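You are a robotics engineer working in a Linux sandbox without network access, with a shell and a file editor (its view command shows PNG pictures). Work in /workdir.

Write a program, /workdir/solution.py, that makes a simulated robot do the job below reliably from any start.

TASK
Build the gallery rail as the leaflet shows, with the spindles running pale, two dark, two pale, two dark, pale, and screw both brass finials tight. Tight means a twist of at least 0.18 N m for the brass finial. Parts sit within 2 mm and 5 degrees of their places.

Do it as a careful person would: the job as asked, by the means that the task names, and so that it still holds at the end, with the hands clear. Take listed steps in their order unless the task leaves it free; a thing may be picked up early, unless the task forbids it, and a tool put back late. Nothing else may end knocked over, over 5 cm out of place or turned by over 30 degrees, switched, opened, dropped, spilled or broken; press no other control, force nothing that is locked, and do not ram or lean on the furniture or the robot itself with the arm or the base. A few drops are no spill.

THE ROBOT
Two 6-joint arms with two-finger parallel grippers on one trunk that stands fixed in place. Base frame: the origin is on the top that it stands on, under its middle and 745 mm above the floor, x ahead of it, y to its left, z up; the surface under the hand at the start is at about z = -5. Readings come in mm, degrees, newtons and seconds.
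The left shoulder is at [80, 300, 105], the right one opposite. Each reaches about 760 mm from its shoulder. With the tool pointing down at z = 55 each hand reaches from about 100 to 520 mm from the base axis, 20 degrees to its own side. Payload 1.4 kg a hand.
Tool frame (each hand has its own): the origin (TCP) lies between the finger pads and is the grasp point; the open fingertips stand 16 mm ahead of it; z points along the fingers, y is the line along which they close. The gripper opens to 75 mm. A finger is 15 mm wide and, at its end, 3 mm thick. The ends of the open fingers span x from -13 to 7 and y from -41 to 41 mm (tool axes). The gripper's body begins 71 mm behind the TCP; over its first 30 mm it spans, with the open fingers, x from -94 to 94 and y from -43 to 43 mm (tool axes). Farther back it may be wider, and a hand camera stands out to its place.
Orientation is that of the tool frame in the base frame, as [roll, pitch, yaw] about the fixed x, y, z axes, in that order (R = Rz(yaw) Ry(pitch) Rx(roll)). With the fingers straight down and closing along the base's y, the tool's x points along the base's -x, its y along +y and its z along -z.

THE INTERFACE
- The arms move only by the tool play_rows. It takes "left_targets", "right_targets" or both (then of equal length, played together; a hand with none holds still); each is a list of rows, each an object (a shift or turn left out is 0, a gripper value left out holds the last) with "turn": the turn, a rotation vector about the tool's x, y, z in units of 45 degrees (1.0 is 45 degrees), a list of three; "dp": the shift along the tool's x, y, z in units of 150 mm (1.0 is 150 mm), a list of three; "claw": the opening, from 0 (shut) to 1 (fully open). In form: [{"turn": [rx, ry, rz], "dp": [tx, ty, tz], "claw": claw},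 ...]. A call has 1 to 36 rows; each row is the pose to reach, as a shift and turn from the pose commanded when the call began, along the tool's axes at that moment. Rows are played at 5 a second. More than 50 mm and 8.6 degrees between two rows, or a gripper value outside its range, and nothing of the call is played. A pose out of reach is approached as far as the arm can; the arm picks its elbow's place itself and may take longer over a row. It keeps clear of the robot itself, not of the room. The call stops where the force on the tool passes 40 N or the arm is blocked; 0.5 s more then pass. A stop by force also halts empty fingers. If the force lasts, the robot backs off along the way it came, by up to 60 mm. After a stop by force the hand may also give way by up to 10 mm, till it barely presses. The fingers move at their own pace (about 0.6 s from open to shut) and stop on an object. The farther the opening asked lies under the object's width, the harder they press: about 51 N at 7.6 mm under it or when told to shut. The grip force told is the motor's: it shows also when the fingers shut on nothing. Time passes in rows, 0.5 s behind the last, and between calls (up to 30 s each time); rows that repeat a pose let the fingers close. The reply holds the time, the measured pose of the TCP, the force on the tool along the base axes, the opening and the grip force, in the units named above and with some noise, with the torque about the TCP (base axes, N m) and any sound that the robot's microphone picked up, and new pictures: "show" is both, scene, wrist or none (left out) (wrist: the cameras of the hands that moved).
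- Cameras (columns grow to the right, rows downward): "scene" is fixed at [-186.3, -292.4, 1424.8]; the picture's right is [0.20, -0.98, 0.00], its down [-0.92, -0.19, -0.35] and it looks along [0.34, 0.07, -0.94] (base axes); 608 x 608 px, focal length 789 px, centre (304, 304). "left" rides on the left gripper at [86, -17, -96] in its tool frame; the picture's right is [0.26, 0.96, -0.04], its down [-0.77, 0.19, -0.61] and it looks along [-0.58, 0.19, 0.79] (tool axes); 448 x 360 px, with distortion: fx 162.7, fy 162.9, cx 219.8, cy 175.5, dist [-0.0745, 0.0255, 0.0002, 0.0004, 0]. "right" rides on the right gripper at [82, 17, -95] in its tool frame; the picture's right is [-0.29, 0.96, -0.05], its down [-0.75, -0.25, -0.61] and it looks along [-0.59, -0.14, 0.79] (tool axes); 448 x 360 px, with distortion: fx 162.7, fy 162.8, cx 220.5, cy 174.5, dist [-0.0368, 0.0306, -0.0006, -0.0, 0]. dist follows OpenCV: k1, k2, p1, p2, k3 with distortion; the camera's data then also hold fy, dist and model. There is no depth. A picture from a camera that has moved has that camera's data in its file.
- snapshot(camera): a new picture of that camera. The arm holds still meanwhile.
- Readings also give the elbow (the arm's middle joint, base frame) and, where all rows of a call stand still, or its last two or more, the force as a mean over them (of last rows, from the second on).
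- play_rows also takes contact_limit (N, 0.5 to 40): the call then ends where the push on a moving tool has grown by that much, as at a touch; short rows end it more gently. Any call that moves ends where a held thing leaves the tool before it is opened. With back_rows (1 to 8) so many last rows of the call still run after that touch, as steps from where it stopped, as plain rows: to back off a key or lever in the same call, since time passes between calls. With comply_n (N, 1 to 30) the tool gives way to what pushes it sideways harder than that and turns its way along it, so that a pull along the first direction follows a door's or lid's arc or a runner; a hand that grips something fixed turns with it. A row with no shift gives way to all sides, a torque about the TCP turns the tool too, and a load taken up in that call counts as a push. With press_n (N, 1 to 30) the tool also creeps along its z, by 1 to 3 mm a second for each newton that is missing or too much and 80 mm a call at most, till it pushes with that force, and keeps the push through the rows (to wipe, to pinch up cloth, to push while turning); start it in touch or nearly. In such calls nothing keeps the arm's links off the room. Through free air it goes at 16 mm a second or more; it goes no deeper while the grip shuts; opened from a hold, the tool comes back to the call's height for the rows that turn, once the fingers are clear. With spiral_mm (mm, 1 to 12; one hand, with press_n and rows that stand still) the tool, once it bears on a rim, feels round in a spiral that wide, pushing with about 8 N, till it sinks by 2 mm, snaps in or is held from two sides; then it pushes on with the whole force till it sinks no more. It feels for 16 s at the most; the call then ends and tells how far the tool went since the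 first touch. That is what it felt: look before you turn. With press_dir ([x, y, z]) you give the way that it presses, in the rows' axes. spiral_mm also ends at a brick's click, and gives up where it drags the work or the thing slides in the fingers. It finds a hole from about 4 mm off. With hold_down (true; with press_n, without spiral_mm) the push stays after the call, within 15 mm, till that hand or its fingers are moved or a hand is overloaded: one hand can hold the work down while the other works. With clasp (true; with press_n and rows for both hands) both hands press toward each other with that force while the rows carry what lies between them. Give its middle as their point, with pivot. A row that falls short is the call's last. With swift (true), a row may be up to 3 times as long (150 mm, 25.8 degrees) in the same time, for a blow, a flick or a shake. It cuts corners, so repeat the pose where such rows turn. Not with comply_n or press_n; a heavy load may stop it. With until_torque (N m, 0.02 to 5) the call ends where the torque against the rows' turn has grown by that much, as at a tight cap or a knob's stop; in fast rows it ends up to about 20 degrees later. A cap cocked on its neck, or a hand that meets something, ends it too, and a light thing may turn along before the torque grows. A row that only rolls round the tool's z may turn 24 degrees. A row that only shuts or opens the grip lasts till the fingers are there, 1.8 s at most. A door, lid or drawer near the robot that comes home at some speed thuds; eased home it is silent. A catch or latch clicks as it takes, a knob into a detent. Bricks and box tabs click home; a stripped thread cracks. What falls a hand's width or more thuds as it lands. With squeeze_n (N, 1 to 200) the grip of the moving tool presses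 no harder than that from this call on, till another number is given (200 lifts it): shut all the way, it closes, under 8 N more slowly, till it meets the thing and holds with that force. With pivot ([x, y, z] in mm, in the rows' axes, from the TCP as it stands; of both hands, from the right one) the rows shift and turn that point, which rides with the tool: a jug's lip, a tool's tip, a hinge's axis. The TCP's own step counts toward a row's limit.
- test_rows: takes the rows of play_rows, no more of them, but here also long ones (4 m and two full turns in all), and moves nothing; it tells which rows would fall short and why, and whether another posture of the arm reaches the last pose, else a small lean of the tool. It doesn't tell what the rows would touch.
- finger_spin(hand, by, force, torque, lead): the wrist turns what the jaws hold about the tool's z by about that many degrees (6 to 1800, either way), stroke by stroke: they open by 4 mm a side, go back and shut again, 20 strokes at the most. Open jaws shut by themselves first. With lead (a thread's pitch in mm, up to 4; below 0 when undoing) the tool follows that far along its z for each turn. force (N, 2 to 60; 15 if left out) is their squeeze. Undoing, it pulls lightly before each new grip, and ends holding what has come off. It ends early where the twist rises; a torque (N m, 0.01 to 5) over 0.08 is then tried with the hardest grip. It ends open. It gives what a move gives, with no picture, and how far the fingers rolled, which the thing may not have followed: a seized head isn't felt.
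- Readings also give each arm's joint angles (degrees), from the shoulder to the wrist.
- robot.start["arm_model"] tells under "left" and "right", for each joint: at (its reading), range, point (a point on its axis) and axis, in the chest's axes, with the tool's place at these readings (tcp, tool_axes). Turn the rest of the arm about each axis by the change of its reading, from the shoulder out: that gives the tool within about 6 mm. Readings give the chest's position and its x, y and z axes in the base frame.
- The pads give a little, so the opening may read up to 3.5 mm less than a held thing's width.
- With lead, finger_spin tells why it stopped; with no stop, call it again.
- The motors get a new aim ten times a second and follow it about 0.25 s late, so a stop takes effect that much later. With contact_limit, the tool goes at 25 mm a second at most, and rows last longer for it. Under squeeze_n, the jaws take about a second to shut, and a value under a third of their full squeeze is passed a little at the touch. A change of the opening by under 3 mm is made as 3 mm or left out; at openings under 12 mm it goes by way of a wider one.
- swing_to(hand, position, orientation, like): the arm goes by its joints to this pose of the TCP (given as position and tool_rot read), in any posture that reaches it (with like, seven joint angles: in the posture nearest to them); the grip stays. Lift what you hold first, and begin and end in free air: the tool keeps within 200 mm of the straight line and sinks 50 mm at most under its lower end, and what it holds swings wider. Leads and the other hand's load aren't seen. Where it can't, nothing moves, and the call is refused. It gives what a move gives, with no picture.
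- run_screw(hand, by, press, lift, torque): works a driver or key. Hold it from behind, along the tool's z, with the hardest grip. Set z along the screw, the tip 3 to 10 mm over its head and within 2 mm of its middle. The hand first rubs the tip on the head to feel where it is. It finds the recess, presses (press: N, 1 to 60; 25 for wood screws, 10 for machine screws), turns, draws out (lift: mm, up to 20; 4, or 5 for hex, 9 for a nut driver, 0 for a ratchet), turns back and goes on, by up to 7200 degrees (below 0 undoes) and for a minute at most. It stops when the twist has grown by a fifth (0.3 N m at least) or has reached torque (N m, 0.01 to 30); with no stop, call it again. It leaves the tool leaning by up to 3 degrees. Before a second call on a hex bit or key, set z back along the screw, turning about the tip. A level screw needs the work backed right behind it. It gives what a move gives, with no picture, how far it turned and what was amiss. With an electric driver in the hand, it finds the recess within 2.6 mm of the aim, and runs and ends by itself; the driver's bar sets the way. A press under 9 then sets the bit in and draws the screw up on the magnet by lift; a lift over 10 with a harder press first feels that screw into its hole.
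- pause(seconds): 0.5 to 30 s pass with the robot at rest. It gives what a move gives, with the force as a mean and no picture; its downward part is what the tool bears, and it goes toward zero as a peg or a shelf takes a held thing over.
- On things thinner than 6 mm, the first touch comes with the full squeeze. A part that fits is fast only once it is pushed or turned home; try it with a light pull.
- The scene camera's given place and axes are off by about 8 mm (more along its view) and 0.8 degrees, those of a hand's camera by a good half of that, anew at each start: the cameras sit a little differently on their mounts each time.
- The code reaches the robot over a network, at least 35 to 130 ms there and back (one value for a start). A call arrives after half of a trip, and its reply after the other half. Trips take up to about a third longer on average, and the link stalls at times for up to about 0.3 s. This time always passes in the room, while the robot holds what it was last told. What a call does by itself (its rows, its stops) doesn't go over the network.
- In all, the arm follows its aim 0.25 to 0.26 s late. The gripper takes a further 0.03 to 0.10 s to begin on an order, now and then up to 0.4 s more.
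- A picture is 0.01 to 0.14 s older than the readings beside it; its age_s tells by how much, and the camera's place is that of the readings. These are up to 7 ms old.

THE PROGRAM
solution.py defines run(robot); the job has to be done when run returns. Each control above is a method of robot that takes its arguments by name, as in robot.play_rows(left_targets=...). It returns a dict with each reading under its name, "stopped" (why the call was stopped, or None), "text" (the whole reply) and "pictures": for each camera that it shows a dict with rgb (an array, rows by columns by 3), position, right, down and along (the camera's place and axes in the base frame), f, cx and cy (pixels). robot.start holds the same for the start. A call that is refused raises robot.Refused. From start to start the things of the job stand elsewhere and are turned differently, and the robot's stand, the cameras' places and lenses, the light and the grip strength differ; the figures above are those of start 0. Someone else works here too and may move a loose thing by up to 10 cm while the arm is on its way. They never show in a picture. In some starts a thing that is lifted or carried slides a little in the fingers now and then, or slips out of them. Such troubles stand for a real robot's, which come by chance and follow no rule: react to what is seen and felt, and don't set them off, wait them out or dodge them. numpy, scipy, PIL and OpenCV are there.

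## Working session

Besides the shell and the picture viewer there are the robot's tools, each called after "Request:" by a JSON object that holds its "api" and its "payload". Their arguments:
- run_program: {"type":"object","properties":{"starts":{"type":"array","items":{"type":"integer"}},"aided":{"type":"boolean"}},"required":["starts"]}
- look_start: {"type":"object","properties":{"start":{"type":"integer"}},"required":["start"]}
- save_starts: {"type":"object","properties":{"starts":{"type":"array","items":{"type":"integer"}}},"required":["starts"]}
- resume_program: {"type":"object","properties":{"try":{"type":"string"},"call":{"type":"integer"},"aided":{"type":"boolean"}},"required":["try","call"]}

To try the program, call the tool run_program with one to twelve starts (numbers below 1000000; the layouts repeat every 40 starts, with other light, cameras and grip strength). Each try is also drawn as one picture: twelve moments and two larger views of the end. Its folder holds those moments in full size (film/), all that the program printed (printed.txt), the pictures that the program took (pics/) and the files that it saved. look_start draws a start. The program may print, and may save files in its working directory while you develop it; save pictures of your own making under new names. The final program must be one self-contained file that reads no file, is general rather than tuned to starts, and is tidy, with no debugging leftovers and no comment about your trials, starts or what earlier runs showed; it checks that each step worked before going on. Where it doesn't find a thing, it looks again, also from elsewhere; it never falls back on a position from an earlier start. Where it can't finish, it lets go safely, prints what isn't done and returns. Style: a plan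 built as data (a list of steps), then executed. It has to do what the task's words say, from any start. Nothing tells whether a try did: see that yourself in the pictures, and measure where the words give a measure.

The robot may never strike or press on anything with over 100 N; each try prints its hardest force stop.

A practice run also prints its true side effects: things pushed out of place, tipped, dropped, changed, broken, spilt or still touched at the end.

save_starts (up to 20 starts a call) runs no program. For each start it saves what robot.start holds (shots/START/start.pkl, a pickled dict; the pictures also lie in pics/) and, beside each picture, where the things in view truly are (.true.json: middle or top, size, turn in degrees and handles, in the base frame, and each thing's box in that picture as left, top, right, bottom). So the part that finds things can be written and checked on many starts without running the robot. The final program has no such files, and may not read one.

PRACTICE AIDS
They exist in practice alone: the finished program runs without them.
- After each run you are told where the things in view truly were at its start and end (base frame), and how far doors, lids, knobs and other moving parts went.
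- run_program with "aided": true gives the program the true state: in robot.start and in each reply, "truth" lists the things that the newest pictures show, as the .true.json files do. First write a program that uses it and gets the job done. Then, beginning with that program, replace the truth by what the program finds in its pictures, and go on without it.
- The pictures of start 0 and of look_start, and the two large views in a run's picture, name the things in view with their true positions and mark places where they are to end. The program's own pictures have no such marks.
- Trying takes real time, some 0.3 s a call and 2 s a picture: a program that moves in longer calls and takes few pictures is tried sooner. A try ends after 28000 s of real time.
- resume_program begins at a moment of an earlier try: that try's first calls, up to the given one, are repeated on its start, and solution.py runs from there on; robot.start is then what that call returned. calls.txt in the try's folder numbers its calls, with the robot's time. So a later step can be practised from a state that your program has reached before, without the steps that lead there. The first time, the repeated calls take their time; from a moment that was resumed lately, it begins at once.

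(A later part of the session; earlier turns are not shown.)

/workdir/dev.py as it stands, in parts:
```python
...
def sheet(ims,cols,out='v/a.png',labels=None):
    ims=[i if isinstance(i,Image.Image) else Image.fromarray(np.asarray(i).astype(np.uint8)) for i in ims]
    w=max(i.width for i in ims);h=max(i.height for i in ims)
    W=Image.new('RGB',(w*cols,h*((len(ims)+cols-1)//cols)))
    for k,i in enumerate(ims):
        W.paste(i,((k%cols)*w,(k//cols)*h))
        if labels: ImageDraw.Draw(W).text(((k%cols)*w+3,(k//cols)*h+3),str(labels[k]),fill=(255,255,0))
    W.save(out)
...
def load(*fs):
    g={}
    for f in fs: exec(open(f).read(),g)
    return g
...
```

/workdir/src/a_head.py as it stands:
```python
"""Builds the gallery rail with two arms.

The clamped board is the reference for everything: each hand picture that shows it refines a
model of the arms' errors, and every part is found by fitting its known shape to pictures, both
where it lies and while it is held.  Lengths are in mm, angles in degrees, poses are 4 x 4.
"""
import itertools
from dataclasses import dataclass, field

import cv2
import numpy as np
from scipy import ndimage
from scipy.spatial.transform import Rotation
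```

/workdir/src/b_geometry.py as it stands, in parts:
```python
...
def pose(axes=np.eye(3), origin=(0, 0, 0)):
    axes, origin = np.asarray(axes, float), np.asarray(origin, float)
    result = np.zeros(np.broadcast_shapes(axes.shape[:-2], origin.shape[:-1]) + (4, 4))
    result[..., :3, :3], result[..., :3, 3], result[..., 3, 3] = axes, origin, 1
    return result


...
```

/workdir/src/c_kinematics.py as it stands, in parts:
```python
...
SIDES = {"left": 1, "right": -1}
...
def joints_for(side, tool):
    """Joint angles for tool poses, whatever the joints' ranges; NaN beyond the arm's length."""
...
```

```bash
cd /workdir && cat src/c_kinematics.py && cat src/cam0.py && cat exp/base.py
```

```text
# ----------------------------------------------------------------------------- the robot's shape

SIDES = {"left": 1, "right": -1}
JOINT_LOW = np.array([-148.0, -88, 2, -88, 2, -118])
JOINT_HIGH = np.array([173.0, 118, 175, 88, 178, 118])
SHOULDER_OUT, UPPER_ARM, WRIST = 20.0, 264.0, 74.05
FOREARM = np.array([-60.0, 0, 245])
HAND = np.array([44.0, 0, 166.3])
FULL_OPENING = 75.0
TOOL_DOWN = pose(np.diag([-1.0, 1, -1]))


def shoulder(side):
    return np.array([60.0, 300 * side, 105])


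def joint_axes(side):
    return np.array([-side * UP, Y, Y, Y, -side * X, -side * UP])


def link_frames(side, joints):
    """The frames of the six links, the last with its origin at the TCP."""
    angles = np.asarray(joints, float) - [0, 0, 0, 0, 90, 0]
    offsets = np.array([shoulder(side), SHOULDER_OUT * X, UPPER_ARM * UP, FOREARM, WRIST * UP, 0 * X])
    steps = pose(rotation(angles[..., None] * joint_axes(side)), offsets)
    frames = list(itertools.accumulate(np.moveaxis(steps, -3, 0), np.matmul))
    return frames[:5] + [frames[5] @ shift(HAND)]


def tool_pose(side, joints):
    return link_frames(side, joints)[5]


def joint_motions(side, joints):
    """The step along the base axes that one degree of each joint makes (6 x 6)."""
    frames = link_frames(side, joints)
    frames[5] = frames[5] @ shift(-HAND)
    axes = np.array([frame[:3, :3] @ axis for frame, axis in zip(frames, joint_axes(side))])
    return np.vstack([axes.T, np.radians(np.cross([origin(frame) for frame in frames], axes)).T])


def joints_for(side, tool):
    """Joint angles for tool poses, whatever the joints' ranges; NaN beyond the arm's length."""
    wrist = origin(tool @ shift(-HAND)) - shoulder(side)
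    swing = np.degrees(np.arctan2(wrist[..., 1], wrist[..., 0]))
    axes = turn(UP, -swing) @ tool
    yaw = np.degrees(np.arcsin(np.clip(-axes[..., 1, 2], -1, 1)))
    pitch = np.arctan2(axes[..., 0, 2], axes[..., 2, 2]) % (2 * np.pi)
    rest = turn(X, -yaw) @ turn(Y, -np.degrees(pitch)) @ axes
    roll = np.degrees(np.arctan2(rest[..., 1, 0], rest[..., 0, 0]))
    out = norm(wrist[..., :2]) - SHOULDER_OUT - WRIST * np.sin(pitch)
    up = wrist[..., 2] - WRIST * np.cos(pitch)
    length, crank = norm(FOREARM), np.arctan2(-FOREARM[0], FOREARM[2])
    cosine = (out ** 2 + up ** 2 - UPPER_ARM ** 2 - length ** 2) / (2 * UPPER_ARM * length)
    bend = np.where(np.abs(cosine) <= 1, np.arccos(np.clip(cosine, -1, 1)), np.nan)
    lean = np.arctan2(out, up) - np.arctan2(length * np.sin(bend), UPPER_ARM + length * np.cos(bend))
    pitches = np.degrees([lean, bend + crank, pitch - lean - bend - crank])
    return np.stack([-side * swing, *pitches, 90 - side * yaw, -side * roll], -1)


def gravity_torques(side, joints):
    """Roughly what the arm's weight asks of the shoulder, the elbow and the wrist, in N m."""
    frames = link_frames(side, joints)
    masses = ((1, 1.5, (0, 0, 132)), (2, 1.0, (-50, 0, 120)), (3, 0.6, (-20, 0, 40)), (5, 0.9, (-44, 0, -110)))
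    torques = np.zeros(np.shape(joints)[:-1] + (3,))
    for link, mass, centre in masses:
        for joint in range(1, min(link, 3) + 1):
            lever = origin(frames[link] @ shift(centre)) - origin(frames[joint])
            torques[..., joint - 1] += 9.81e-3 * mass * (lever * frames[0][..., :3, 0]).sum(-1)
    return torques


# A finger by its cross sections along the tool's z: z, the x of its back edge, its thickness.
FINGER_FRONT = 7.0
FINGER_SECTIONS = ((16, -3, 3), (8, -10, 4), (1, -16, 5), (-7, -25, 7), (-16, -34, 9), (-26, -46, 13),
                   (-38, -68, 17), (-48, -94, 21), (-70, -94, 22))
PALM = box((-94, -45, -200), (9, 45, -69))


def finger_balls():
    rows = []
    for z, back, thickness in FINGER_SECTIONS[:-2] + ((-57, -94, 22),):
        radius = max(thickness / 2, 2.0)
        y, z = thickness / 2, min(z, 16 - radius)
        count = min(int((FINGER_FRONT - back) / radius / 1.8) + 1, 5)
        rows.append(ball_row((back + radius, y, z), (FINGER_FRONT - radius, y, z), radius, count))
    return np.vstack(rows)


FINGER_BALLS = finger_balls()
PALM_BALLS = np.vstack([ball_row((-83, y, -80), (-4, y, -80), 15, 4) for y in (-32, 0, 32)]
                       + [ball_row((-44, 0, -108), (-44, 0, -166), 36, 3), [(-83, 0, -98, 18)]])
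LINK_BALLS = (np.vstack([ball_row((0, 0, -80), (0, 0, -40), 42, 2), [(15, 0, 0, 50)]]),
              np.vstack([ball_row((0, 0, 55), (0, 0, 215), 40, 5), [(0, 0, UPPER_ARM, 55)]]),
              np.vstack([ball_row((-60, 0, 70), (-60, 0, 200), 40, 4), [(-45, 0, 20, 55)]]),
              np.array([(0, 0, 0, 47), (-45, 0, 25, 38), (-52, 0, WRIST, 40)]))
TRUNK_BALLS = np.vstack([[(0, 0, 10, 58), (0, 0, 60, 42)], ball_row((-15, 0, 100), (-150, 0, 620), 30, 14),
                         ball_row((-150, 0, 650), (-150, 0, 800), 30, 4), ball_row((-110, -35, 840), (-110, 35, 840), 70, 2)])
FOOT_PLATES = [box((24, 300 * side - 100, -12), (96, 300 * side + 100, 12)) for side in SIDES.values()]


def hand_balls(side, opening):
    """Balls that cover the fingers, the palm and the camera, in the tool frame."""
    finger = FINGER_BALLS + (0, opening / 2, 0, 0)
    camera = [ball_row((5, -3 * side, -120), (65, -14 * side, -113), 10, 4), [(92, -18 * side, -108, 20)]]
    return np.vstack([finger, finger * (1, -1, 1, 1), PALM_BALLS] + camera)


def hand_outlines(opening):
    """Corner points of convex pieces that make up the fingers and the palm, in the tool frame."""
    sections = [grid((back, FINGER_FRONT), (opening / 2, opening / 2 + thickness), (z,))
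                for z, back, thickness in FINGER_SECTIONS]
    pieces = [np.vstack(pair) for pair in zip(sections, sections[1:])]
    return pieces + [piece * (1, -1, 1) for piece in pieces] + [PALM.corners()]


def arm_balls(side, joints, carried):
    """Balls that cover the links, followed by those given in the tool frame."""
    frames = link_frames(side, joints)
    parts = [move_balls(frame, balls) for frame, balls in zip(frames, LINK_BALLS)]
    return np.concatenate(parts + [move_balls(frames[5], carried)], -2)

import cv2
from scipy import ndimage as ndi
class Cam:
    def __init__(s,p,T=None):
        s.rgb=p['rgb'];s.f=np.array([p['f'],p.get('fy',p['f'])]);s.c=np.array([p['cx'],p['cy']])
        s.k=np.array(p.get('dist',np.zeros(5)),float)
        R=np.array([p['right'],p['down'],p['along']]).T;u,_,v=np.linalg.svd(R)
        s.read=pose(u@v,p['position']);s.T=s.read.copy() if T is None else T
        s.img=s.rgb.astype(np.float32)
    def lens(s,X):
        z=np.maximum(X[...,2:],1e-3);n=X[...,:2]/z;r=np.minimum((n*n).sum(-1,keepdims=True),4.0)
        k1,k2,p1,p2,k3=s.k;x,y=n[...,:1],n[...,1:]
        d=n*(1+r*(k1+r*(k2+r*k3)))+np.concatenate([2*p1*x*y+p2*(r+2*x*x),p1*(r+2*y*y)+2*p2*x*y],-1)
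        return d*s.f+s.c+PIX
    def proj(s,P,T=None):
        T=s.T if T is None else T
        return s.lens((np.asarray(P,float)-T[:3,3])@T[:3,:3])
    def ray(s,uv,T=None):
        T=s.T if T is None else T
        uv=np.asarray(uv,float);n=(uv-s.c-PIX)/s.f
        for _ in range(15):
            X=np.concatenate([n,np.ones_like(n[...,:1])],-1);n=n+(uv-s.lens(X))/s.f*0.8
        X=np.concatenate([n,np.ones_like(n[...,:1])],-1)
        return (X/np.linalg.norm(X,axis=-1,keepdims=True))@T[:3,:3].T
    def onz(s,uv,z):
        d=s.ray(uv);o=s.T[:3,3];return o+d*((z-o[2])/d[...,2:])
    def sample(s,uv,img=None):
        img=s.img if img is None else img
        sh=uv.shape[:-1];m=uv.reshape(-1,2).astype(np.float32);n=len(m);w=1000;pad=(-n)%w
        m=np.concatenate([m,np.zeros((pad,2),np.float32)]).reshape(-1,w,2)
        o=cv2.remap(img,m[...,0],m[...,1],cv2.INTER_LINEAR,borderMode=cv2.BORDER_REPLICATE)
        return o.reshape((-1,)+img.shape[2:])[:n].reshape(sh+img.shape[2:])
PIX=0.0
import pickle
from scipy.optimize import least_squares
np.set_printoptions(suppress=True,linewidth=200,precision=2)
CAL={'left':np.array([1.6,.49,.09,-1.03,1.4,-4.78,.15,.53,.33,4.25,1.27,4.07]),'right':np.array([-.26,.34,.94,0,.89,-1.29,.21,.42,.32,-.1,4.35,5.99])}
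inv=np.linalg.inv
def wig(T,x): return T@pose(rv(x[:3]),x[3:6])
def down(p,yaw=0,tilt=0): return pose(Rz(np.radians(yaw))@Ry(-np.radians(tilt))@DOWN,p)
LOG=[]
class Arm:
    def __init__(s,robot,hand):
        s.r=robot;s.h=hand;s.last=robot.start;s.off=CAL[hand][:6];c=CAL[hand]
        s.X=wig(inv(s.meas())@Cam(robot.start['pictures'][hand]).read,np.r_[np.radians(c[6:9]),c[9:]])
    def meas(s): return pose(rpy(s.last[s.h+'_tool_rot']),s.last[s.h+'_position'])
    def q(s): return np.delete(s.last[s.h+'_joint angles'],2)
    def tool(s): return fk(s.h,s.q()+s.off)@inv(fk(s.h,s.q()))@s.meas()
    def rows(s,Ts,claw=None,**kw):
        c=s.meas()
        for i in range(0,len(Ts),36):
            rows=[]
            for T in Ts[i:i+36]:
                D=inv(c)@T
                r={'turn':list(np.degrees(lg(D[:3,:3]))/45),'dp':list(D[:3,3]/150)}
                if claw is not None: r['claw']=claw
                rows.append(r)
            s.last=s.r.play_rows(**{s.h+'_targets':rows},**kw);c=Ts[i:i+36][-1]
            if s.last['stopped']: print('STOP',s.last['stopped']);break
    def goq(s,q1,hold=1,**kw):
        q0=s.q();n=1
        while True:
            Ts=[fk(s.h,q0+(q1-q0)*k/n) for k in range(n+1)]
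            if all(np.linalg.norm(a[:3,3]-b[:3,3])<35 and np.linalg.norm(lg(a[:3,:3].T@b[:3,:3]))<np.radians(8) for a,b in zip(Ts,Ts[1:])): break
            n+=1
        s.rows(Ts[1:]+Ts[-1:]*hold,**kw)
    def goto(s,T,**kw):
        q=ik(s.h,T)
        if q is None: print('no ik',T[:3,3]);return
        s.goq(q-s.off,**kw)
    def line(s,T,step=8,hold=1,**kw):
        A=s.tool();M=s.meas();d=T[:3,3]-A[:3,3];w=lg(T[:3,:3]@A[:3,:3].T);n=int(max(np.linalg.norm(d)/step,np.degrees(np.linalg.norm(w))/5))+1
        Ts=[fk(s.h,ik(s.h,pose(rv(w*k/n)@A[:3,:3],A[:3,3]+d*k/n))-s.off) for k in range(1,n+1)]
        s.rows(Ts+Ts[-1:]*hold,**kw)
    def shift(s,d,**kw):
        T=s.tool();T[:3,3]+=d;s.line(T,**kw)
    def claw(s,c,n=4,**kw): s.rows([s.meas()]*n,claw=c,**kw);print(s.h,'width',s.last[s.h+'_gripper_width'],s.last[s.h+'_grasp_force'])
def shot(A,cam,tag):
    r=A['left'].r.snapshot(camera=cam)
    for a in A.values():
        if a.h+'_position' in r: a.last=r
    LOG.append(dict(tag=tag,cam=cam,pic=r['pictures'][cam],truth=r.get('truth'),tool={h:a.tool() for h,a in A.items()},X={h:a.X for h,a in A.items()},w={h:a.last[h+'_gripper_width'] for h,a in A.items()},q={h:a.q() for h,a in A.items()}))
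    return r
def aim(a,P,dist,dirn,ray=(0,-.35,1),q0=None):
    ray=np.array(ray)/np.linalg.norm(ray);C=np.array(P)-dist*np.array(dirn)/np.linalg.norm(dirn)
    def f(q):
        T=fk(a.h,q)@a.X;l=(P-T[:3,3])@T[:3,:3]
        return np.r_[T[:3,3]-C,(l/np.linalg.norm(l)-ray)*200,(q-q0)*.02]
    q0=a.q() if q0 is None else np.array(q0,float)
    s=least_squares(f,np.clip(q0,LO+9,HI-9),bounds=(LO+8,HI-8));print('aim',s.x,s.fun[:6],fk(a.h,s.x)[:3,3]);return s.x
```

```bash
cd /workdir && cat src/kin0.py src/fit0.py cal1.py cal2.py cal3.py exp/e3.py exp/e1.py lst.py; python3 lst.py | head -60
```

```text
import numpy as np
from scipy.spatial.transform import Rotation as Rot
def rv(v): return Rot.from_rotvec(v).as_matrix()
def lg(R): return Rot.from_matrix(R).as_rotvec()
def rpy(a): return Rot.from_euler('xyz',a,degrees=True).as_matrix()
def pose(R,p):
    T=np.eye(4);T[:3,:3]=R;T[:3,3]=p;return T
SIDE={'left':1,'right':-1}
L1,L2,OFF,L3,L4,TX=264.0,252.24,np.radians(13.76),74.05,166.3,44.0
DOWN=np.diag([-1.,1,-1])
def Rx(a): c,s=np.cos(a),np.sin(a);return np.array([[1,0,0],[0,c,-s],[0,s,c]])
def Ry(a): c,s=np.cos(a),np.sin(a);return np.array([[c,0,s],[0,1,0],[-s,0,c]])
def Rz(a): c,s=np.cos(a),np.sin(a);return np.array([[c,-s,0],[s,c,0],[0,0,1]])
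def fk(hand,q):
    """q: 6 joint readings, degrees"""
    s=SIDE[hand];q=np.radians(q)
    R=Rz(-s*q[0]);p=np.array([60,300*s,105.])+R@[20,0,0]
    p=p+R@Ry(q[1])@[0,0,L1]
    p=p+R@Ry(q[1]+q[2]-OFF)@[0,0,L2]
    R=R@Ry(q[1]+q[2]+q[3]);p=p+R@[0,0,L3]
    R=R@Rx(-s*(q[4]-np.pi/2))@Rz(-s*q[5])
    return pose(R,p+R@[TX,0,L4])
LO=np.array([-148,-88,2,-88,2,-118.]);HI=np.array([173,118,175,88,178,118.])
def ik(hand,T):
    s=SIDE[hand];R=T[:3,:3];w=T[:3,3]-R@[TX,0,L4]-[60,300*s,105]
    a=np.arctan2(w[1],w[0]);M=Rz(-a)@R
    z=M[:,2];b=np.arcsin(np.clip(-z[1],-1,1));p=np.arctan2(z[0],z[2])%(2*np.pi)
    N=Rx(-b)@Ry(-p)@M;r=np.arctan2(N[1,0],N[0,0])
    u=np.hypot(w[0],w[1])-20-L3*np.sin(p);v=w[2]-L3*np.cos(p)
    c=(u*u+v*v-L1*L1-L2*L2)/(2*L1*L2)
    if abs(c)>1: return None
    e=np.arccos(c);q2=np.arctan2(u,v)-np.arctan2(L2*np.sin(e),L1+L2*np.cos(e))
    q=np.degrees([-s*a,q2,e+OFF,p-q2-e-OFF,np.pi/2-s*b,-s*r])
    return q if np.all(q>=LO) and np.all(q<=HI) else None
from scipy.optimize import least_squares
def seg(a,b,n,out):
    a,b=np.array(a,float),np.array(b,float);t=(np.arange(n)[:,None]+.5)/n
    return a+(b-a)*t,np.tile(np.array(out,float),(n,1))
def board_edges(P):
    L,F,B,pitch,rh,mh,ro=P[:7]
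    E=[seg([-L,F,0],[L,F,0],40,[0,-1,0]),seg([-L+25,B,0],[L-25,B,0],36,[0,1,0]),seg([-L,F,0],[-L,45,0],10,[-1,0,0]),seg([L,F,0],[L,45,0],10,[1,0,0])]
    a=np.arange(8)*np.pi/4;u=np.stack([np.cos(a),np.sin(a),0*a],1)
    for i in range(8): E.append((u*rh+[(i-3.5)*pitch,0,0],-u))
    for x in(-ro,ro):
        for k in range(4):
            R=Rz(k*np.pi/2);p,n=seg([-mh*.8,mh,0],[mh*.8,mh,0],3,[0,-1,0]);E.append((p@R.T+[x,0,0],n@R.T))
    return np.concatenate([e[0] for e in E]),np.concatenate([e[1] for e in E])
def wig(T,x): return T@pose(rv(x[:3]),x[3:6])
def normals(c,T,P,N):
    uv=c.proj(P,T);t=c.proj(P+np.cross(N,[0,0,1])*.1,T)-uv;n=np.stack([t[:,1],-t[:,0]],1);n/=np.linalg.norm(n,axis=1,keepdims=True)+1e-12
    n*=np.sign(((c.proj(P+N*.1,T)-uv)*n).sum(1,keepdims=True));return uv,n
def valid(c,T,P,uv,mask):
    X=(P-T[:3,3])@T[:3,:3]
    ok=(X[:,2]>20)&(np.hypot(X[:,0],X[:,1])<1.95*X[:,2])&(uv[:,0]>3)&(uv[:,1]>3)&(uv[:,0]<c.rgb.shape[1]-4)&(uv[:,1]<c.rgb.shape[0]-4)
    return ok&(c.sample(uv,mask)<.01)
def search(c,img,uv,n,rng):
    s=np.arange(-rng-1,rng+1.01,.25);v=c.sample(uv[:,None]+n[:,None]*s[None,:,None],img)
    g=ndi.gaussian_filter1d(v,2,axis=1,order=1)*-4;g=g[:,4:-4];s=s[4:-4]
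    i=np.argmax(g*np.exp(-.5*(s/rng)**2*.7),1);r=np.arange(len(i))
    for _ in range(4):
        i=np.clip(i,1,len(s)-2);i=i+(g[r,i+1]>g[r,i])*1-(g[r,i-1]>g[r,i])*1
    ok=(i>0)&(i<len(s)-1);i=np.clip(i,1,len(s)-2)
    a,b,d=g[r,i-1],g[r,i],g[r,i+1];o=np.clip(.5*(a-d)/np.minimum(a-2*b+d,-1e-6),-1,1)
    return s[i]+o*.25,b*ok
for f in('kin0','cam0','fit0'): exec(open(f'src/{f}.py').read())
import pickle,sys
from PIL import Image
np.set_printoptions(suppress=True,linewidth=200,precision=2)
D=pickle.load(open('runs/004_start9/log.pkl','rb'));st=D['start']
B=pose(Rz(np.radians(-90.2)),[320,-70,19]);Bi=np.linalg.inv(B)
G=[215,-25,85,40,4.5,8.5,180];P,N=board_edges(G)
rng=np.random.default_rng(0);out=[];ims=[]
for h in SIDE:
    es=[e for e in D['log'] if e['hand']==h and h in e['rep']['pictures']]
    mx=np.percentile([e['rep']['pictures'][h]['rgb'].max(2) for e in es],80,axis=0)
    mask=cv2.dilate(((mx<75)|(np.arange(360)[:,None]>265)).astype(np.float32),np.ones((7,7)))
    prev=np.zeros(6)
    for e in es:
        c=Cam(e['rep']['pictures'][h]);T0=Bi@c.read;red=c.img[...,0].copy()
        wood=np.clip((c.img[...,0]-c.img[...,1]-15)/30,0,1)*np.clip((red-130)/60,0,1)
        mu=np.zeros(6);sd=np.array([.06]*3+[5.]*3)
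        for it,dl in enumerate([8,6,5,4,3,2,2,1.5]):
            X=mu+sd*rng.normal(size=(700,6));Rs=T0[:3,:3]@rv(X[:,:3]);ps=T0[:3,3]+X[:,3:]@T0[:3,:3].T
            w=cv2.GaussianBlur(wood,(0,0),dl/2)*(1-mask)
            d=np.where(np.arange(len(P))<96,dl*1.5,2.5)[:,None]
            sc=0
            ua=c.lens(np.einsum('npi,nij->npj',(P-N*d)[None]-ps[:,None],Rs));ub=c.lens(np.einsum('npi,nij->npj',(P+N*d)[None]-ps[:,None],Rs))
            ins=(ua>0).all(-1)&(ua<[448,360]).all(-1)&(c.sample(ub,mask)<.1)
            sc=((c.sample(ua,w)-c.sample(ub,w))*ins).sum(1)
            b=X[np.argsort(-sc)[:40]];mu=b.mean(0);sd=b.std(0)*1.1+[.002,.002,.002,.3,.3,.3]
        T=wig(T0,mu)
        for r in(5,3,2,2,2):
            uv,n=normals(c,T,P,N);o,g=search(c,red,uv,n,r);ok=valid(c,T,P,uv,mask)&(g>6);tg=uv+n*o[:,None]
            f=lambda x:np.r_[((c.proj(P[ok],wig(T,x))-tg[ok])*n[ok]).sum(1),x[3:]/50]
            s=least_squares(f,np.zeros(6),loss='cauchy',f_scale=.4,x_scale=[.01]*3+[1]*3);T=wig(T,s.x)
        Tw=B@T
        print(h,ok.sum(),np.median(abs(s.fun)).round(2),Tw[:3,3]-c.read[:3,3],np.degrees(lg(Tw[:3,:3]@c.read[:3,:3].T)))
        out.append(dict(h=h,c=c,T=T,ok=ok,tg=tg,n=n,rep=e['rep'],res=np.median(abs(s.fun)),mask=mask))
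pickle.dump([{k:(v if k!='c' else None) for k,v in o.items()} for o in out],open('cal1.pkl','wb'))
for f in('kin0','cam0','fit0'): exec(open(f'src/{f}.py').read())
import pickle,sys
np.set_printoptions(suppress=True,linewidth=200,precision=2)
O=pickle.load(open('cal1.pkl','rb'))
for o in O: o['c']=Cam(o['rep']['pictures'][o['h']])
O=[o for o in O if o['ok'].sum()>80]
# geometry, free poses
G0=np.array([215,-25,85,40,4.5,8.5,180,0,0,0,0.])
def geo(G,o,x):
    P,N=board_edges(G);ok=o['ok'];k=7 if o['h']=='left' else 9
    return ((o['c'].proj(P[ok],wig(o['T'],x))+G[k:k+2]-o['tg'][ok])*o['n'][ok]).sum(1)
from scipy.sparse import lil_matrix
def f(x):
    G=G0+x[:11];G[3]=40
    return np.concatenate([geo(G,o,x[11+6*i:17+6*i]) for i,o in enumerate(O)])
S=lil_matrix((sum(o['ok'].sum() for o in O),11+6*len(O)));r=0
for i,o in enumerate(O):
    n=o['ok'].sum();S[r:r+n,:11]=1;S[r:r+n,11+6*i:17+6*i]=1;r+=n
s=least_squares(f,np.zeros(11+6*len(O)),loss='cauchy',f_scale=.3,jac_sparsity=S,x_scale='jac',max_nfev=40)
print(G0+s.x[:11],np.median(abs(s.fun)))
for i,o in enumerate(O):
    o['T']=wig(o['T'],s.x[11+6*i:17+6*i])
    J=np.array([(geo(G0+s.x[:11],o,d)-geo(G0+s.x[:11],o,0*d))/1e-4 for d in np.eye(6)*1e-4]).T;o['H']=J.T@J/.3**2
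pickle.dump([{k:(v if k!='c' else None) for k,v in o.items()} for o in O],open('cal2.pkl','wb'))
for f in('kin0','cam0','fit0'): exec(open(f'src/{f}.py').read())
import pickle,sys
np.set_printoptions(suppress=True,linewidth=200,precision=2)
O=pickle.load(open('cal2.pkl','rb'))
for o in O:
    h=o['h'];r=o['rep'];o['c']=Cam(r['pictures'][h]);o['q']=ik(h,pose(rpy(r[h+'_tool_rot']),r[h+'_position']))
    if o['q'] is None: o['q']=np.delete(r[h+'_joint angles'],2)
    o['F']=fk(h,o['q'])
    J=[]
    for d in np.eye(6)*1e-3:
        A=fk(h,o['q']+d);J.append(np.r_[lg(A[:3,:3]@o['F'][:3,:3].T),A[:3,3]-o['F'][:3,3]]/np.radians(1e-3))
    o['J']=np.array(J).T
    # gravity torque
    q=np.radians(o['q']);com=o['F'][:3,:3]@[-44,0,-90]
    hand=(o['J'][3:]+np.cross(o['J'][:3].T,com).T)[2]
    s2=np.sin(q[1])*L1;s3=np.sin(q[1]+q[2]-OFF)*L2
    tau=-(hand*0.9+np.array([0,-s2*(0.75+1.0+.5)-s3*(.5+.5),-s3*(.5+.5),0,0,0]))*9.81e-3
    o['tau']=tau
X={h:np.mean([np.linalg.inv(o['F'])@o['c'].read for o in O if o['h']==h],0) for h in SIDE}
def fit(mode,show=False):
    def res(x):
        B=pose(Rz(np.radians(-90.2+x[3])),np.array([320,-70,19])+x[:3]);R=[]
        for o in O:
            p=x[4:34] if o['h']=='left' else x[34:64]
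            dq=p[:6]+(p[12:18]*o['tau'] if 'f' in mode else 0)+(p[18:24]*np.tanh(o['tau']/.05) if 'b' in mode else 0)+(p[24:30]*(o['q']-[0,20,90,70,90,0])/57 if 's' in mode else 0)
            F=fk(o['h'],o['q']+dq);C=F@np.linalg.inv(o['F'])@o['c'].read;C=wig(C,np.r_[np.radians(p[6:9]),p[9:12]])
            E=np.linalg.inv(B@o['T'])@C;R.append(np.r_[lg(E[:3,:3]),E[:3,3]])
        return np.array(R)
    Ls=[np.linalg.cholesky(np.linalg.inv(np.linalg.inv(o['H'])+np.diag([.002**2]*3+[.4**2]*3))).T for o in O]
    pr=np.r_[30,30,30,5,np.tile([3]*6+[.5]*3+[4]*3+[1]*6+[1]*6+[1]*6,2)]
    s=least_squares(lambda x:np.r_[np.concatenate([L@r for L,r in zip(Ls,res(x))]),x/pr],np.zeros(64),loss='soft_l1')
    R=res(s.x);R[:,:3]*=57.3
    print(mode,s.cost,np.median(abs(R),0)*1.48,s.x[:4]);print(s.x[4:34].reshape(5,6));print(s.x[34:].reshape(5,6))
    if show:
        for o,r in zip(O,R):
            F=o['F'];Rw=o['c'].read[:3,:3];e=np.r_[Rw@np.radians(r[:3]),Rw@r[3:]+np.cross(Rw@np.radians(r[:3]),F[:3,3]-o['c'].read[:3,3])]
            print(o['h'],o['q'].round(0),o['tau'].round(1),r,np.degrees(np.linalg.solve(o['J'],e)))
for m in('','f','fb','fbs'): fit(m,m=='fb')
def camat(a,C,yaw,tilt):
    T=down([0,0,0],yaw,tilt);T[:3,3]=np.array(C)-(T@a.X)[:3,3];return T
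def peek(A,a,P,d,z,yaw,tilt,tag,up=70):
    u=Rz(np.radians(yaw))[:,0];T=camat(a,np.r_[P,z]-d*u,yaw,tilt);U=T.copy();U[2,3]+=up
    if ik(a.h,T) is None or ik(a.h,U) is None: print('unreach',tag);return
    a.goto(U);a.line(T,contact_limit=12);shot(A,a.h,tag);a.line(U)
def run(robot):
    A={h:Arm(robot,h) for h in SIDE};L,R=A['left'],A['right']
    L.goto(down([350,300,160],0,8));R.goto(down([300,-300,170],0,8))
    peek(A,L,[281,293],70,72,5,62,'sp1');peek(A,L,[288,244],70,72,-15,62,'sp2')
    peek(A,L,[329,92],60,110,-35,60,'rod');
    L.goto(down([400,100,200],-20,55));shot(A,'left','leaf1')
    L.goto(down([450,100,170],-15,50));shot(A,'left','leaf2')
    L.goto(down([250,400,170],20,8))
    R.goto(down([450,-40,170],20,50));shot(A,'right','leaf3')
    R.goto(down([300,-300,200],0,30))
    peek(A,R,[295,-523],50,40,-45,48,'f1',110);peek(A,R,[295,-523],50,40,-100,48,'f2',110);peek(A,R,[295,-523],55,40,0,48,'f3',110)
    peek(A,R,[278,-424],90,58,-40,66,'p1');
    R.goto(down([270,-424,130],-60,0));shot(A,'right','p2');R.line(down([278,-424,62],-60,0),contact_limit=10);R.claw(0,squeeze_n=25);shot(A,'right','p3')
    R.shift([0,0,80]);shot(A,'right','p4');R.line(down([278,-424,63],-60,0),contact_limit=6);R.claw(1);R.shift([0,0,80])
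    R.goto(down([214,-57,80],88,0),claw=.6);shot(A,'right','r1');R.line(down([214,-57,16],88,0),contact_limit=10);R.claw(0,squeeze_n=50);shot(A,'right','r2')
    R.shift([0,0,140]);shot(A,'right','r3')
    R.goq(np.array([55,-10,85,80,90,-10]));R.goq(np.array([30,-10,85,70,70,35]));R.goto(pose(Rx(np.radians(70))@down([0,0,0],0)[:3,:3],[330,-10,220]));print(R.last['text']);shot(A,'right','r4')
    L.goq(aim(L,[380,-10,220],220,[0,-1,.05],ray=(0,-.3,1),q0=[50,-20,130,0,60,20])-L.off,hold=4);print(L.last['text']);shot(A,'left','under')
    L.goto(down([250,400,170],20,8))
    R.goq(np.array([30,-10,85,70,70,35]));R.goq(np.array([55,-10,85,80,90,-10]));R.goto(down([214,-57,150],88,0));R.line(down([214,-57,17],88,0),contact_limit=6);R.claw(.6);R.shift([0,0,80])
    pickle.dump(LOG,open('log.pkl','wb'))
import pickle
class Arm:
    def __init__(s,robot,hand,log):
        s.r=robot;s.h=hand;s.log=log;st=robot.start
        s.cmd=pose(DOWN,np.array(st[hand+'_position'])+[3,0,10])
        s.last=st
    def meas(s): return pose(rpy(s.last[s.h+'_tool_rot']),s.last[s.h+'_position'])
    def rows(s,Ts,claw=None,**kw):
        for i in range(0,len(Ts),36):
            rows=[]
            for T in Ts[i:i+36]:
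                D=np.linalg.inv(s.cmd)@T
                r={'turn':list(np.degrees(lg(D[:3,:3]))/45),'dp':list(D[:3,3]/150)}
                if claw is not None: r['claw']=claw
                rows.append(r)
            s.last=s.r.play_rows(**{s.h+'_targets':rows},**kw);s.cmd=Ts[i:i+36][-1]
            s.log.append(dict(hand=s.h,cmd=s.cmd,rep=s.last))
            if s.last['stopped']: print('STOP',s.last['stopped'])
    def goto(s,T,hold=2,**kw):
        q0,q1=ik(s.h,s.cmd),ik(s.h,T)
        if q1 is None: print('no ik',T[:3,3]);return False
        n=1
        while True:
            Ts=[fk(s.h,q0+(q1-q0)*k/n) for k in range(n+1)]
            if all(np.linalg.norm(a[:3,3]-b[:3,3])<40 and np.linalg.norm(lg(a[:3,:3].T@b[:3,:3]))<np.radians(8) for a,b in zip(Ts,Ts[1:])): break
            n+=1
        s.rows(Ts[1:]+[T]*hold,**kw)
        M=s.meas();print(s.h,T[:3,3].round(1),'dp',(M[:3,3]-T[:3,3]).round(1),'dr',np.degrees(lg(M[:3,:3]@T[:3,:3].T)).round(1),'dq',(np.delete(s.last[s.h+'_joint angles'],2)-q1).round(1),'F',s.last[s.h+'_contact_force'])
        return True
def run(robot):
    log=[];rng=np.random.default_rng(1)
    A={h:Arm(robot,h,log) for h in SIDE}
    for h in SIDE:
        a=A[h];sg=SIDE[h]
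        a.goto(pose(DOWN,[300,300*sg,160]),show='wrist')
        if h=='left': print(a.last['text'])
        n=0
        while n<22:
            p=np.array([rng.uniform(220,370),(rng.uniform(-60,200) if h=='left' else rng.uniform(-260,60)),rng.uniform(150,190)])
            R=rv(np.radians([rng.uniform(-25,25),rng.uniform(-25,15),0]))@Rz(np.radians(rng.uniform(-90,90)))@DOWN
            T=pose(R,p);q=ik(h,T)
            if q is None or np.any(q<LO+4) or np.any(q>HI-4): continue
            a.goto(T,show='wrist');n+=1
        a.goto(pose(DOWN,[300,300*sg,160]),show='both')
        for d in ([1,0,0],[1,0,0],[1,0,0],[-1,0,0],[-1,0,0],[-1,0,0],[0,1,0],[0,1,0],[0,1,0],[0,-1,0],[0,-1,0],[0,-1,0],[0,0,1],[0,0,1],[0,0,1],[0,0,-1],[0,0,-1],[0,0,-1]):
            T=a.cmd.copy();T[:3,3]+=np.array(d)*2;a.goto(T)
    pickle.dump(dict(log=log,start=robot.start),open('log.pkl','wb'))
import json,numpy as np
for s in range(40):
  T={}
  for c in ('scene','left','right'):
    for t in json.load(open(f'shots/{s}/pics/000_{c}.true.json'))['things']:
      T[(t['name'],tuple(t['centre']))]=t
  out=[]
  for (n,c),t in sorted(T.items()):
    if 'spindle' in n and 'block' not in n: 
        if t['tilt']: out.append('SPTILT')
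        continue
    if n in('post block','gallery rail leaflet'): continue
    d=min(np.hypot(c[0]-60,c[1]-300),np.hypot(c[0]-60,c[1]+300))
    sn={'brass finial':'F','gallery post':'P','top rail':'R','spindle block':'B'}.get(n,n)
    out.append(f"{sn}({c[0]:.0f},{c[1]:.0f})r{d:.0f}"+(f"t{t['tilt']}" if t['tilt']!=(90 if sn=='F' else 0) else '')+(f"y{t['yaw']:.0f}" if sn=='R' else ''))
  print(s,' '.join(out))
0 F(286,-633)r402 F(498,-520)r490 P(167,-406)r151 P(476,-470)r449 B(259,115)r272 R(436,-233)r382y109
1 F(166,-475)r205 P(129,-190)r130 P(414,-493)r403 B(399,128)r380 R(339,-232)r287y-107
2 F(494,-411)r448 F(696,-602)r704 P(361,-380)r311 P(413,-548)r431 B(179,-15)r309 R(458,-97)r447y-42
3 F(330,-303)r270 F(334,-536)r362 P(469,-619)r519 P(583,-653)r631 B(212,-4)r333 R(546,-179)r501y-55
4 F(477,-471)r451 F(587,-260)r529 P(286,-288)r226 P(363,-390)r316 B(280,375)r232 R(435,-8)r475y112
5 F(147,-612)r324 F(201,-350)r150 P(90,-469)r172 B(370,115)r361 R(440,-186)r397y-98
6 F(265,-370)r217 P(207,-174)r194 P(321,-448)r300 B(423,216)r373 R(500,-170)r459y-76
7 F(109,-465)r172 F(216,-243)r166 P(231,-380)r189 P(460,-487)r442t90 B(427,233)r373 R(473,-124)r449y-95
8 F(454,-81)r451 F(505,-118)r481 P(124,-2)r305 P(262,118)r272 B(352,529)r371 R(494,156)r457y-102
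9 F(282,-363)r231 F(295,-523)r324 P(278,-424)r251 P(432,-207)r383 B(350,277)r291 R(214,-57)r288y88
10 F(264,-435)r245 F(482,-675)r565 P(417,-558)r440 P(432,-655)r514 B(197,123)r224 R(487,-247)r430y-71
11 F(593,-135)r558 P(296,-84)r320 P(359,-245)r304 B(325,368)r274 R(444,56)r455y-82
12 F(124,-605)r312 F(253,-489)r270 P(182,-288)r123 P(239,-700)r438 B(311,97)r323 R(410,-172)r373y88
13 F(359,-341)r302 F(628,-430)r583 P(329,-520)r348 P(545,-394)r494 B(236,150)r231 R(518,-163)r478y-81
14 F(146,152)r171 F(177,287)r118 P(255,187)r225 P(502,24)r521 B(264,580)r346 R(458,292)r398y-86
15 F(339,-350)r283 F(486,-192)r439 P(403,106)r394 P(554,-343)r496 B(308,341)r251 R(211,-174)r197y-66
16 F(290,-263)r233 F(341,-536)r367 P(365,-592)r422 P(534,-490)r511 B(193,67)r268 R(463,-260)r405y-92
17 F(166,-13)r306 F(339,-142)r321 P(294,-266)r236 P(380,-247)r324 B(185,549)r279 R(401,187)r359y-84
18 F(421,-312)r361 F(507,5)r536 P(381,-288)r321 P(469,-108)r452 B(273,487)r283 R(174,-38)r286y115
19 F(457,-268)r398 F(464,-377)r411 P(229,-446)r223 P(352,-486)r346 B(327,218)r279 R(235,-178)r213y82
20 F(164,-139)r192 F(441,-343)r383 P(51,-128)r172t90 P(252,-534)r303 B(397,284)r337 R(395,-59)r413y-94
21 F(144,-228)r111 F(162,-87)r236 P(141,3)r308 P(175,-195)r156 B(483,375)r430 R(435,-19)r469y-92
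22 F(196,-415)r178 F(289,-597)r375 P(240,-563)r319 P(263,-666)r419 B(346,124)r336 R(430,-168)r393y-74
23 F(265,-207)r225 F(364,-295)r304 P(302,-409)r265 P(455,-234)r400 B(450,324)r391 R(171,-11)r310y-84
24 F(151,-447)r173 F(178,-303)r118 P(220,-728)r457 P(288,-499)r303 B(442,86)r438 R(468,-181)r425y-98
25 F(185,-130)r211 F(294,-65)r332 P(343,-410)r304 P(398,-397)r352 B(480,257)r422 R(494,-143)r462y-90
26 F(344,-320)r285 F(636,-315)r576 P(177,-74)r254 P(393,-281)r334 B(351,312)r291 R(470,-77)r467y-80
27 F(162,-530)r252 F(199,-204)r169 P(-23,-597)r308 P(135,-664)r372 B(298,74)r328 R(401,-269)r342y-89
28 F(166,33)r287 F(243,-184)r217 P(155,-19)r297 P(199,181)r183 B(257,590)r351 R(444,242)r388y-100
29 F(191,-233)r147 F(194,-310)r134 P(207,-447)r208 P(289,-290)r229 B(419,306)r359 R(443,-75)r444y-102
30 F(303,-323)r244 F(460,-642)r526 P(271,-95)r294 P(300,-475)r297 B(269,162)r250 R(489,-105)r471y-84
31 F(376,-538)r396 F(715,-312)r655 P(409,-313)r349 P(419,-478)r401 B(242,180)r218 R(467,-103)r452y-43
32 F(140,-238)r101 F(204,-357)r155 P(90,-464)r167 P(252,-561)r324 B(365,120)r354 R(428,-267)r369y-96
33 F(246,-73)r293 F(434,-433)r397 P(266,-448)r254 P(402,-579)r441 B(433,271)r374 R(437,-148)r406y-88
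34 F(197,-349)r145 F(286,-327)r228 P(423,-361)r368 B(307,236)r255 R(486,-9)r516y105
35 F(131,102)r210 F(268,-309)r208 P(344,-163)r315 P(360,-60)r384 B(307,556)r356 R(481,201)r432y-105
36 F(367,-386)r319 F(499,-162)r460 P(339,-333)r281 P(425,-338)r367 B(419,264)r361 R(197,-63)r274y101
37 F(295,-392)r252 F(500,-674)r577 P(337,-561)r381 P(639,-653)r678 B(295,93)r313 R(454,-204)r406y-53
38 F(141,-466)r185 F(309,-364)r257 P(220,-189)r195 P(472,-386)r421 B(243,193)r212 R(447,-57)r457y-95
39 F(229,-632)r373 F(235,-515)r277 P(248,-734)r473 P(496,-591)r524 B(290,106)r301 R(487,-220)r434y86
```

View /workdir/start0/pics/000_scene.png

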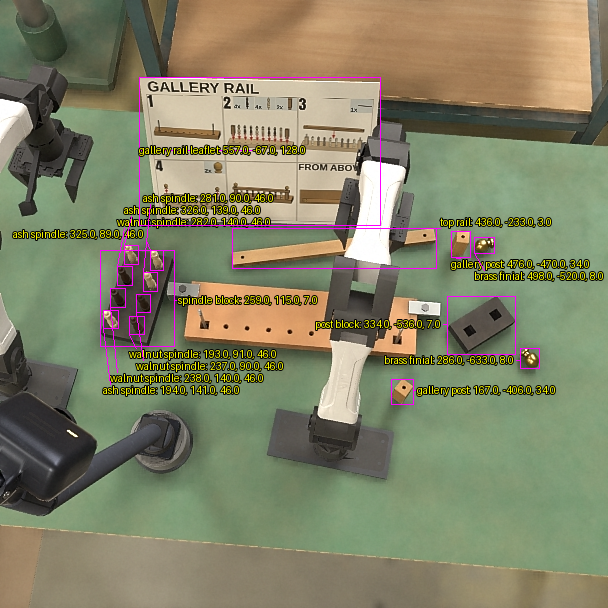

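```bash
cd /workdir && cat > t.py <<'E'
from dev import *
import json,cv2
g=load('src/a_head.py','src/b_geometry.py','src/c_kinematics.py');globals().update(g)
err=[]
for s in range(40):
    st=pickle.load(open(f'shots/{s}/start.pkl','rb'))
    for h,sd in SIDES.items():
        T=pose(Rotation.from_euler('xyz',st[h+'_tool_rot'],degrees=True).as_matrix(),st[h+'_position'])
        err.append(joints_for(sd,T)-np.delete(st[h+'_joint angles'],2))
print(np.abs(err).max(0))
print(json.load(open('shots/9/pics/000_left.true.json'))['things'][:2])
print({k:(v if k!='rgb' else 0) for k,v in st['pictures']['left'].items()})
ims=[]
for s in (0,3,7,14,22,31):
    st=pickle.load(open(f'shots/{s}/start.pkl','rb'))
    for c in ('scene','right'):
        rgb=st['pictures'][c]['rgb'].astype(np.float32)
        w=(rgb[...,0]-rgb[...,1])/(rgb[...,0]+rgb[...,1]+20)
        t=np.median(w[w<np.percentile(w,35)])
        print(s,c,t.round(3),np.median(rgb[w<np.percentile(w,35)],0))
        a=np.clip((w-t)/.4*255,0,255).astype(np.uint8)
        k=360/rgb.shape[0]
        ims+= [cv2.resize(rgb.astype(np.uint8),None,fx=k,fy=k,interpolation=cv2.INTER_AREA),cv2.resize(np.dstack([a]*3),None,fx=k,fy=k,interpolation=cv2.INTER_AREA)]
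sheet(ims,4)
E
python3 t.py
```

```text
[0.09 0.16 0.21 0.18 0.09 0.11]
[{'name': 'ash spindle', 'centre': [418.0, 261.0, 45.0], 'size': [16.0, 16.0, 83.0], 'yaw': -145.0, 'tilt': 0, 'foot_top_z': [4.0, 87.0], 'box': [175, 145, 193, 185]}, {'name': 'walnut spindle', 'centre': [331.0, 249.0, 45.0], 'size': [16.0, 16.0, 83.0], 'yaw': -55.0, 'tilt': 0, 'foot_top_z': [4.0, 87.0], 'box': [134, 59, 172, 90]}]
{'position': array([313.3, 280.8, 203. ]), 'right': array([-0.25,  0.97,  0.01]), 'down': array([0.75, 0.19, 0.64]), 'along': array([ 0.61,  0.17, -0.77]), 'f': 141.7, 'cx': 215.9, 'cy': 182.2, 'fy': 141.5, 'dist': array([-0.04,  0.02,  0.  ,  0.  ,  0.  ]), 'model': 'radial', 'age_s': 0.087, 'rgb': 0}
0 scene -0.084 [126. 152. 117.]
0 right -0.107 [ 99. 126. 102.]
3 scene -0.131 [ 94. 126. 111.]
3 right -0.084 [ 84. 102.  82.]
7 scene -0.065 [108. 128. 112.]
7 right -0.074 [72. 86. 77.]
14 scene -0.027 [103. 111.  96.]
14 right -0.091 [ 96. 118. 105.]
22 scene -0.076 [ 97. 116.  92.]
22 right -0.078 [ 95. 114.  92.]
31 scene -0.089 [109. 132. 100.]
31 right -0.099 [ 97. 123. 103.]
```

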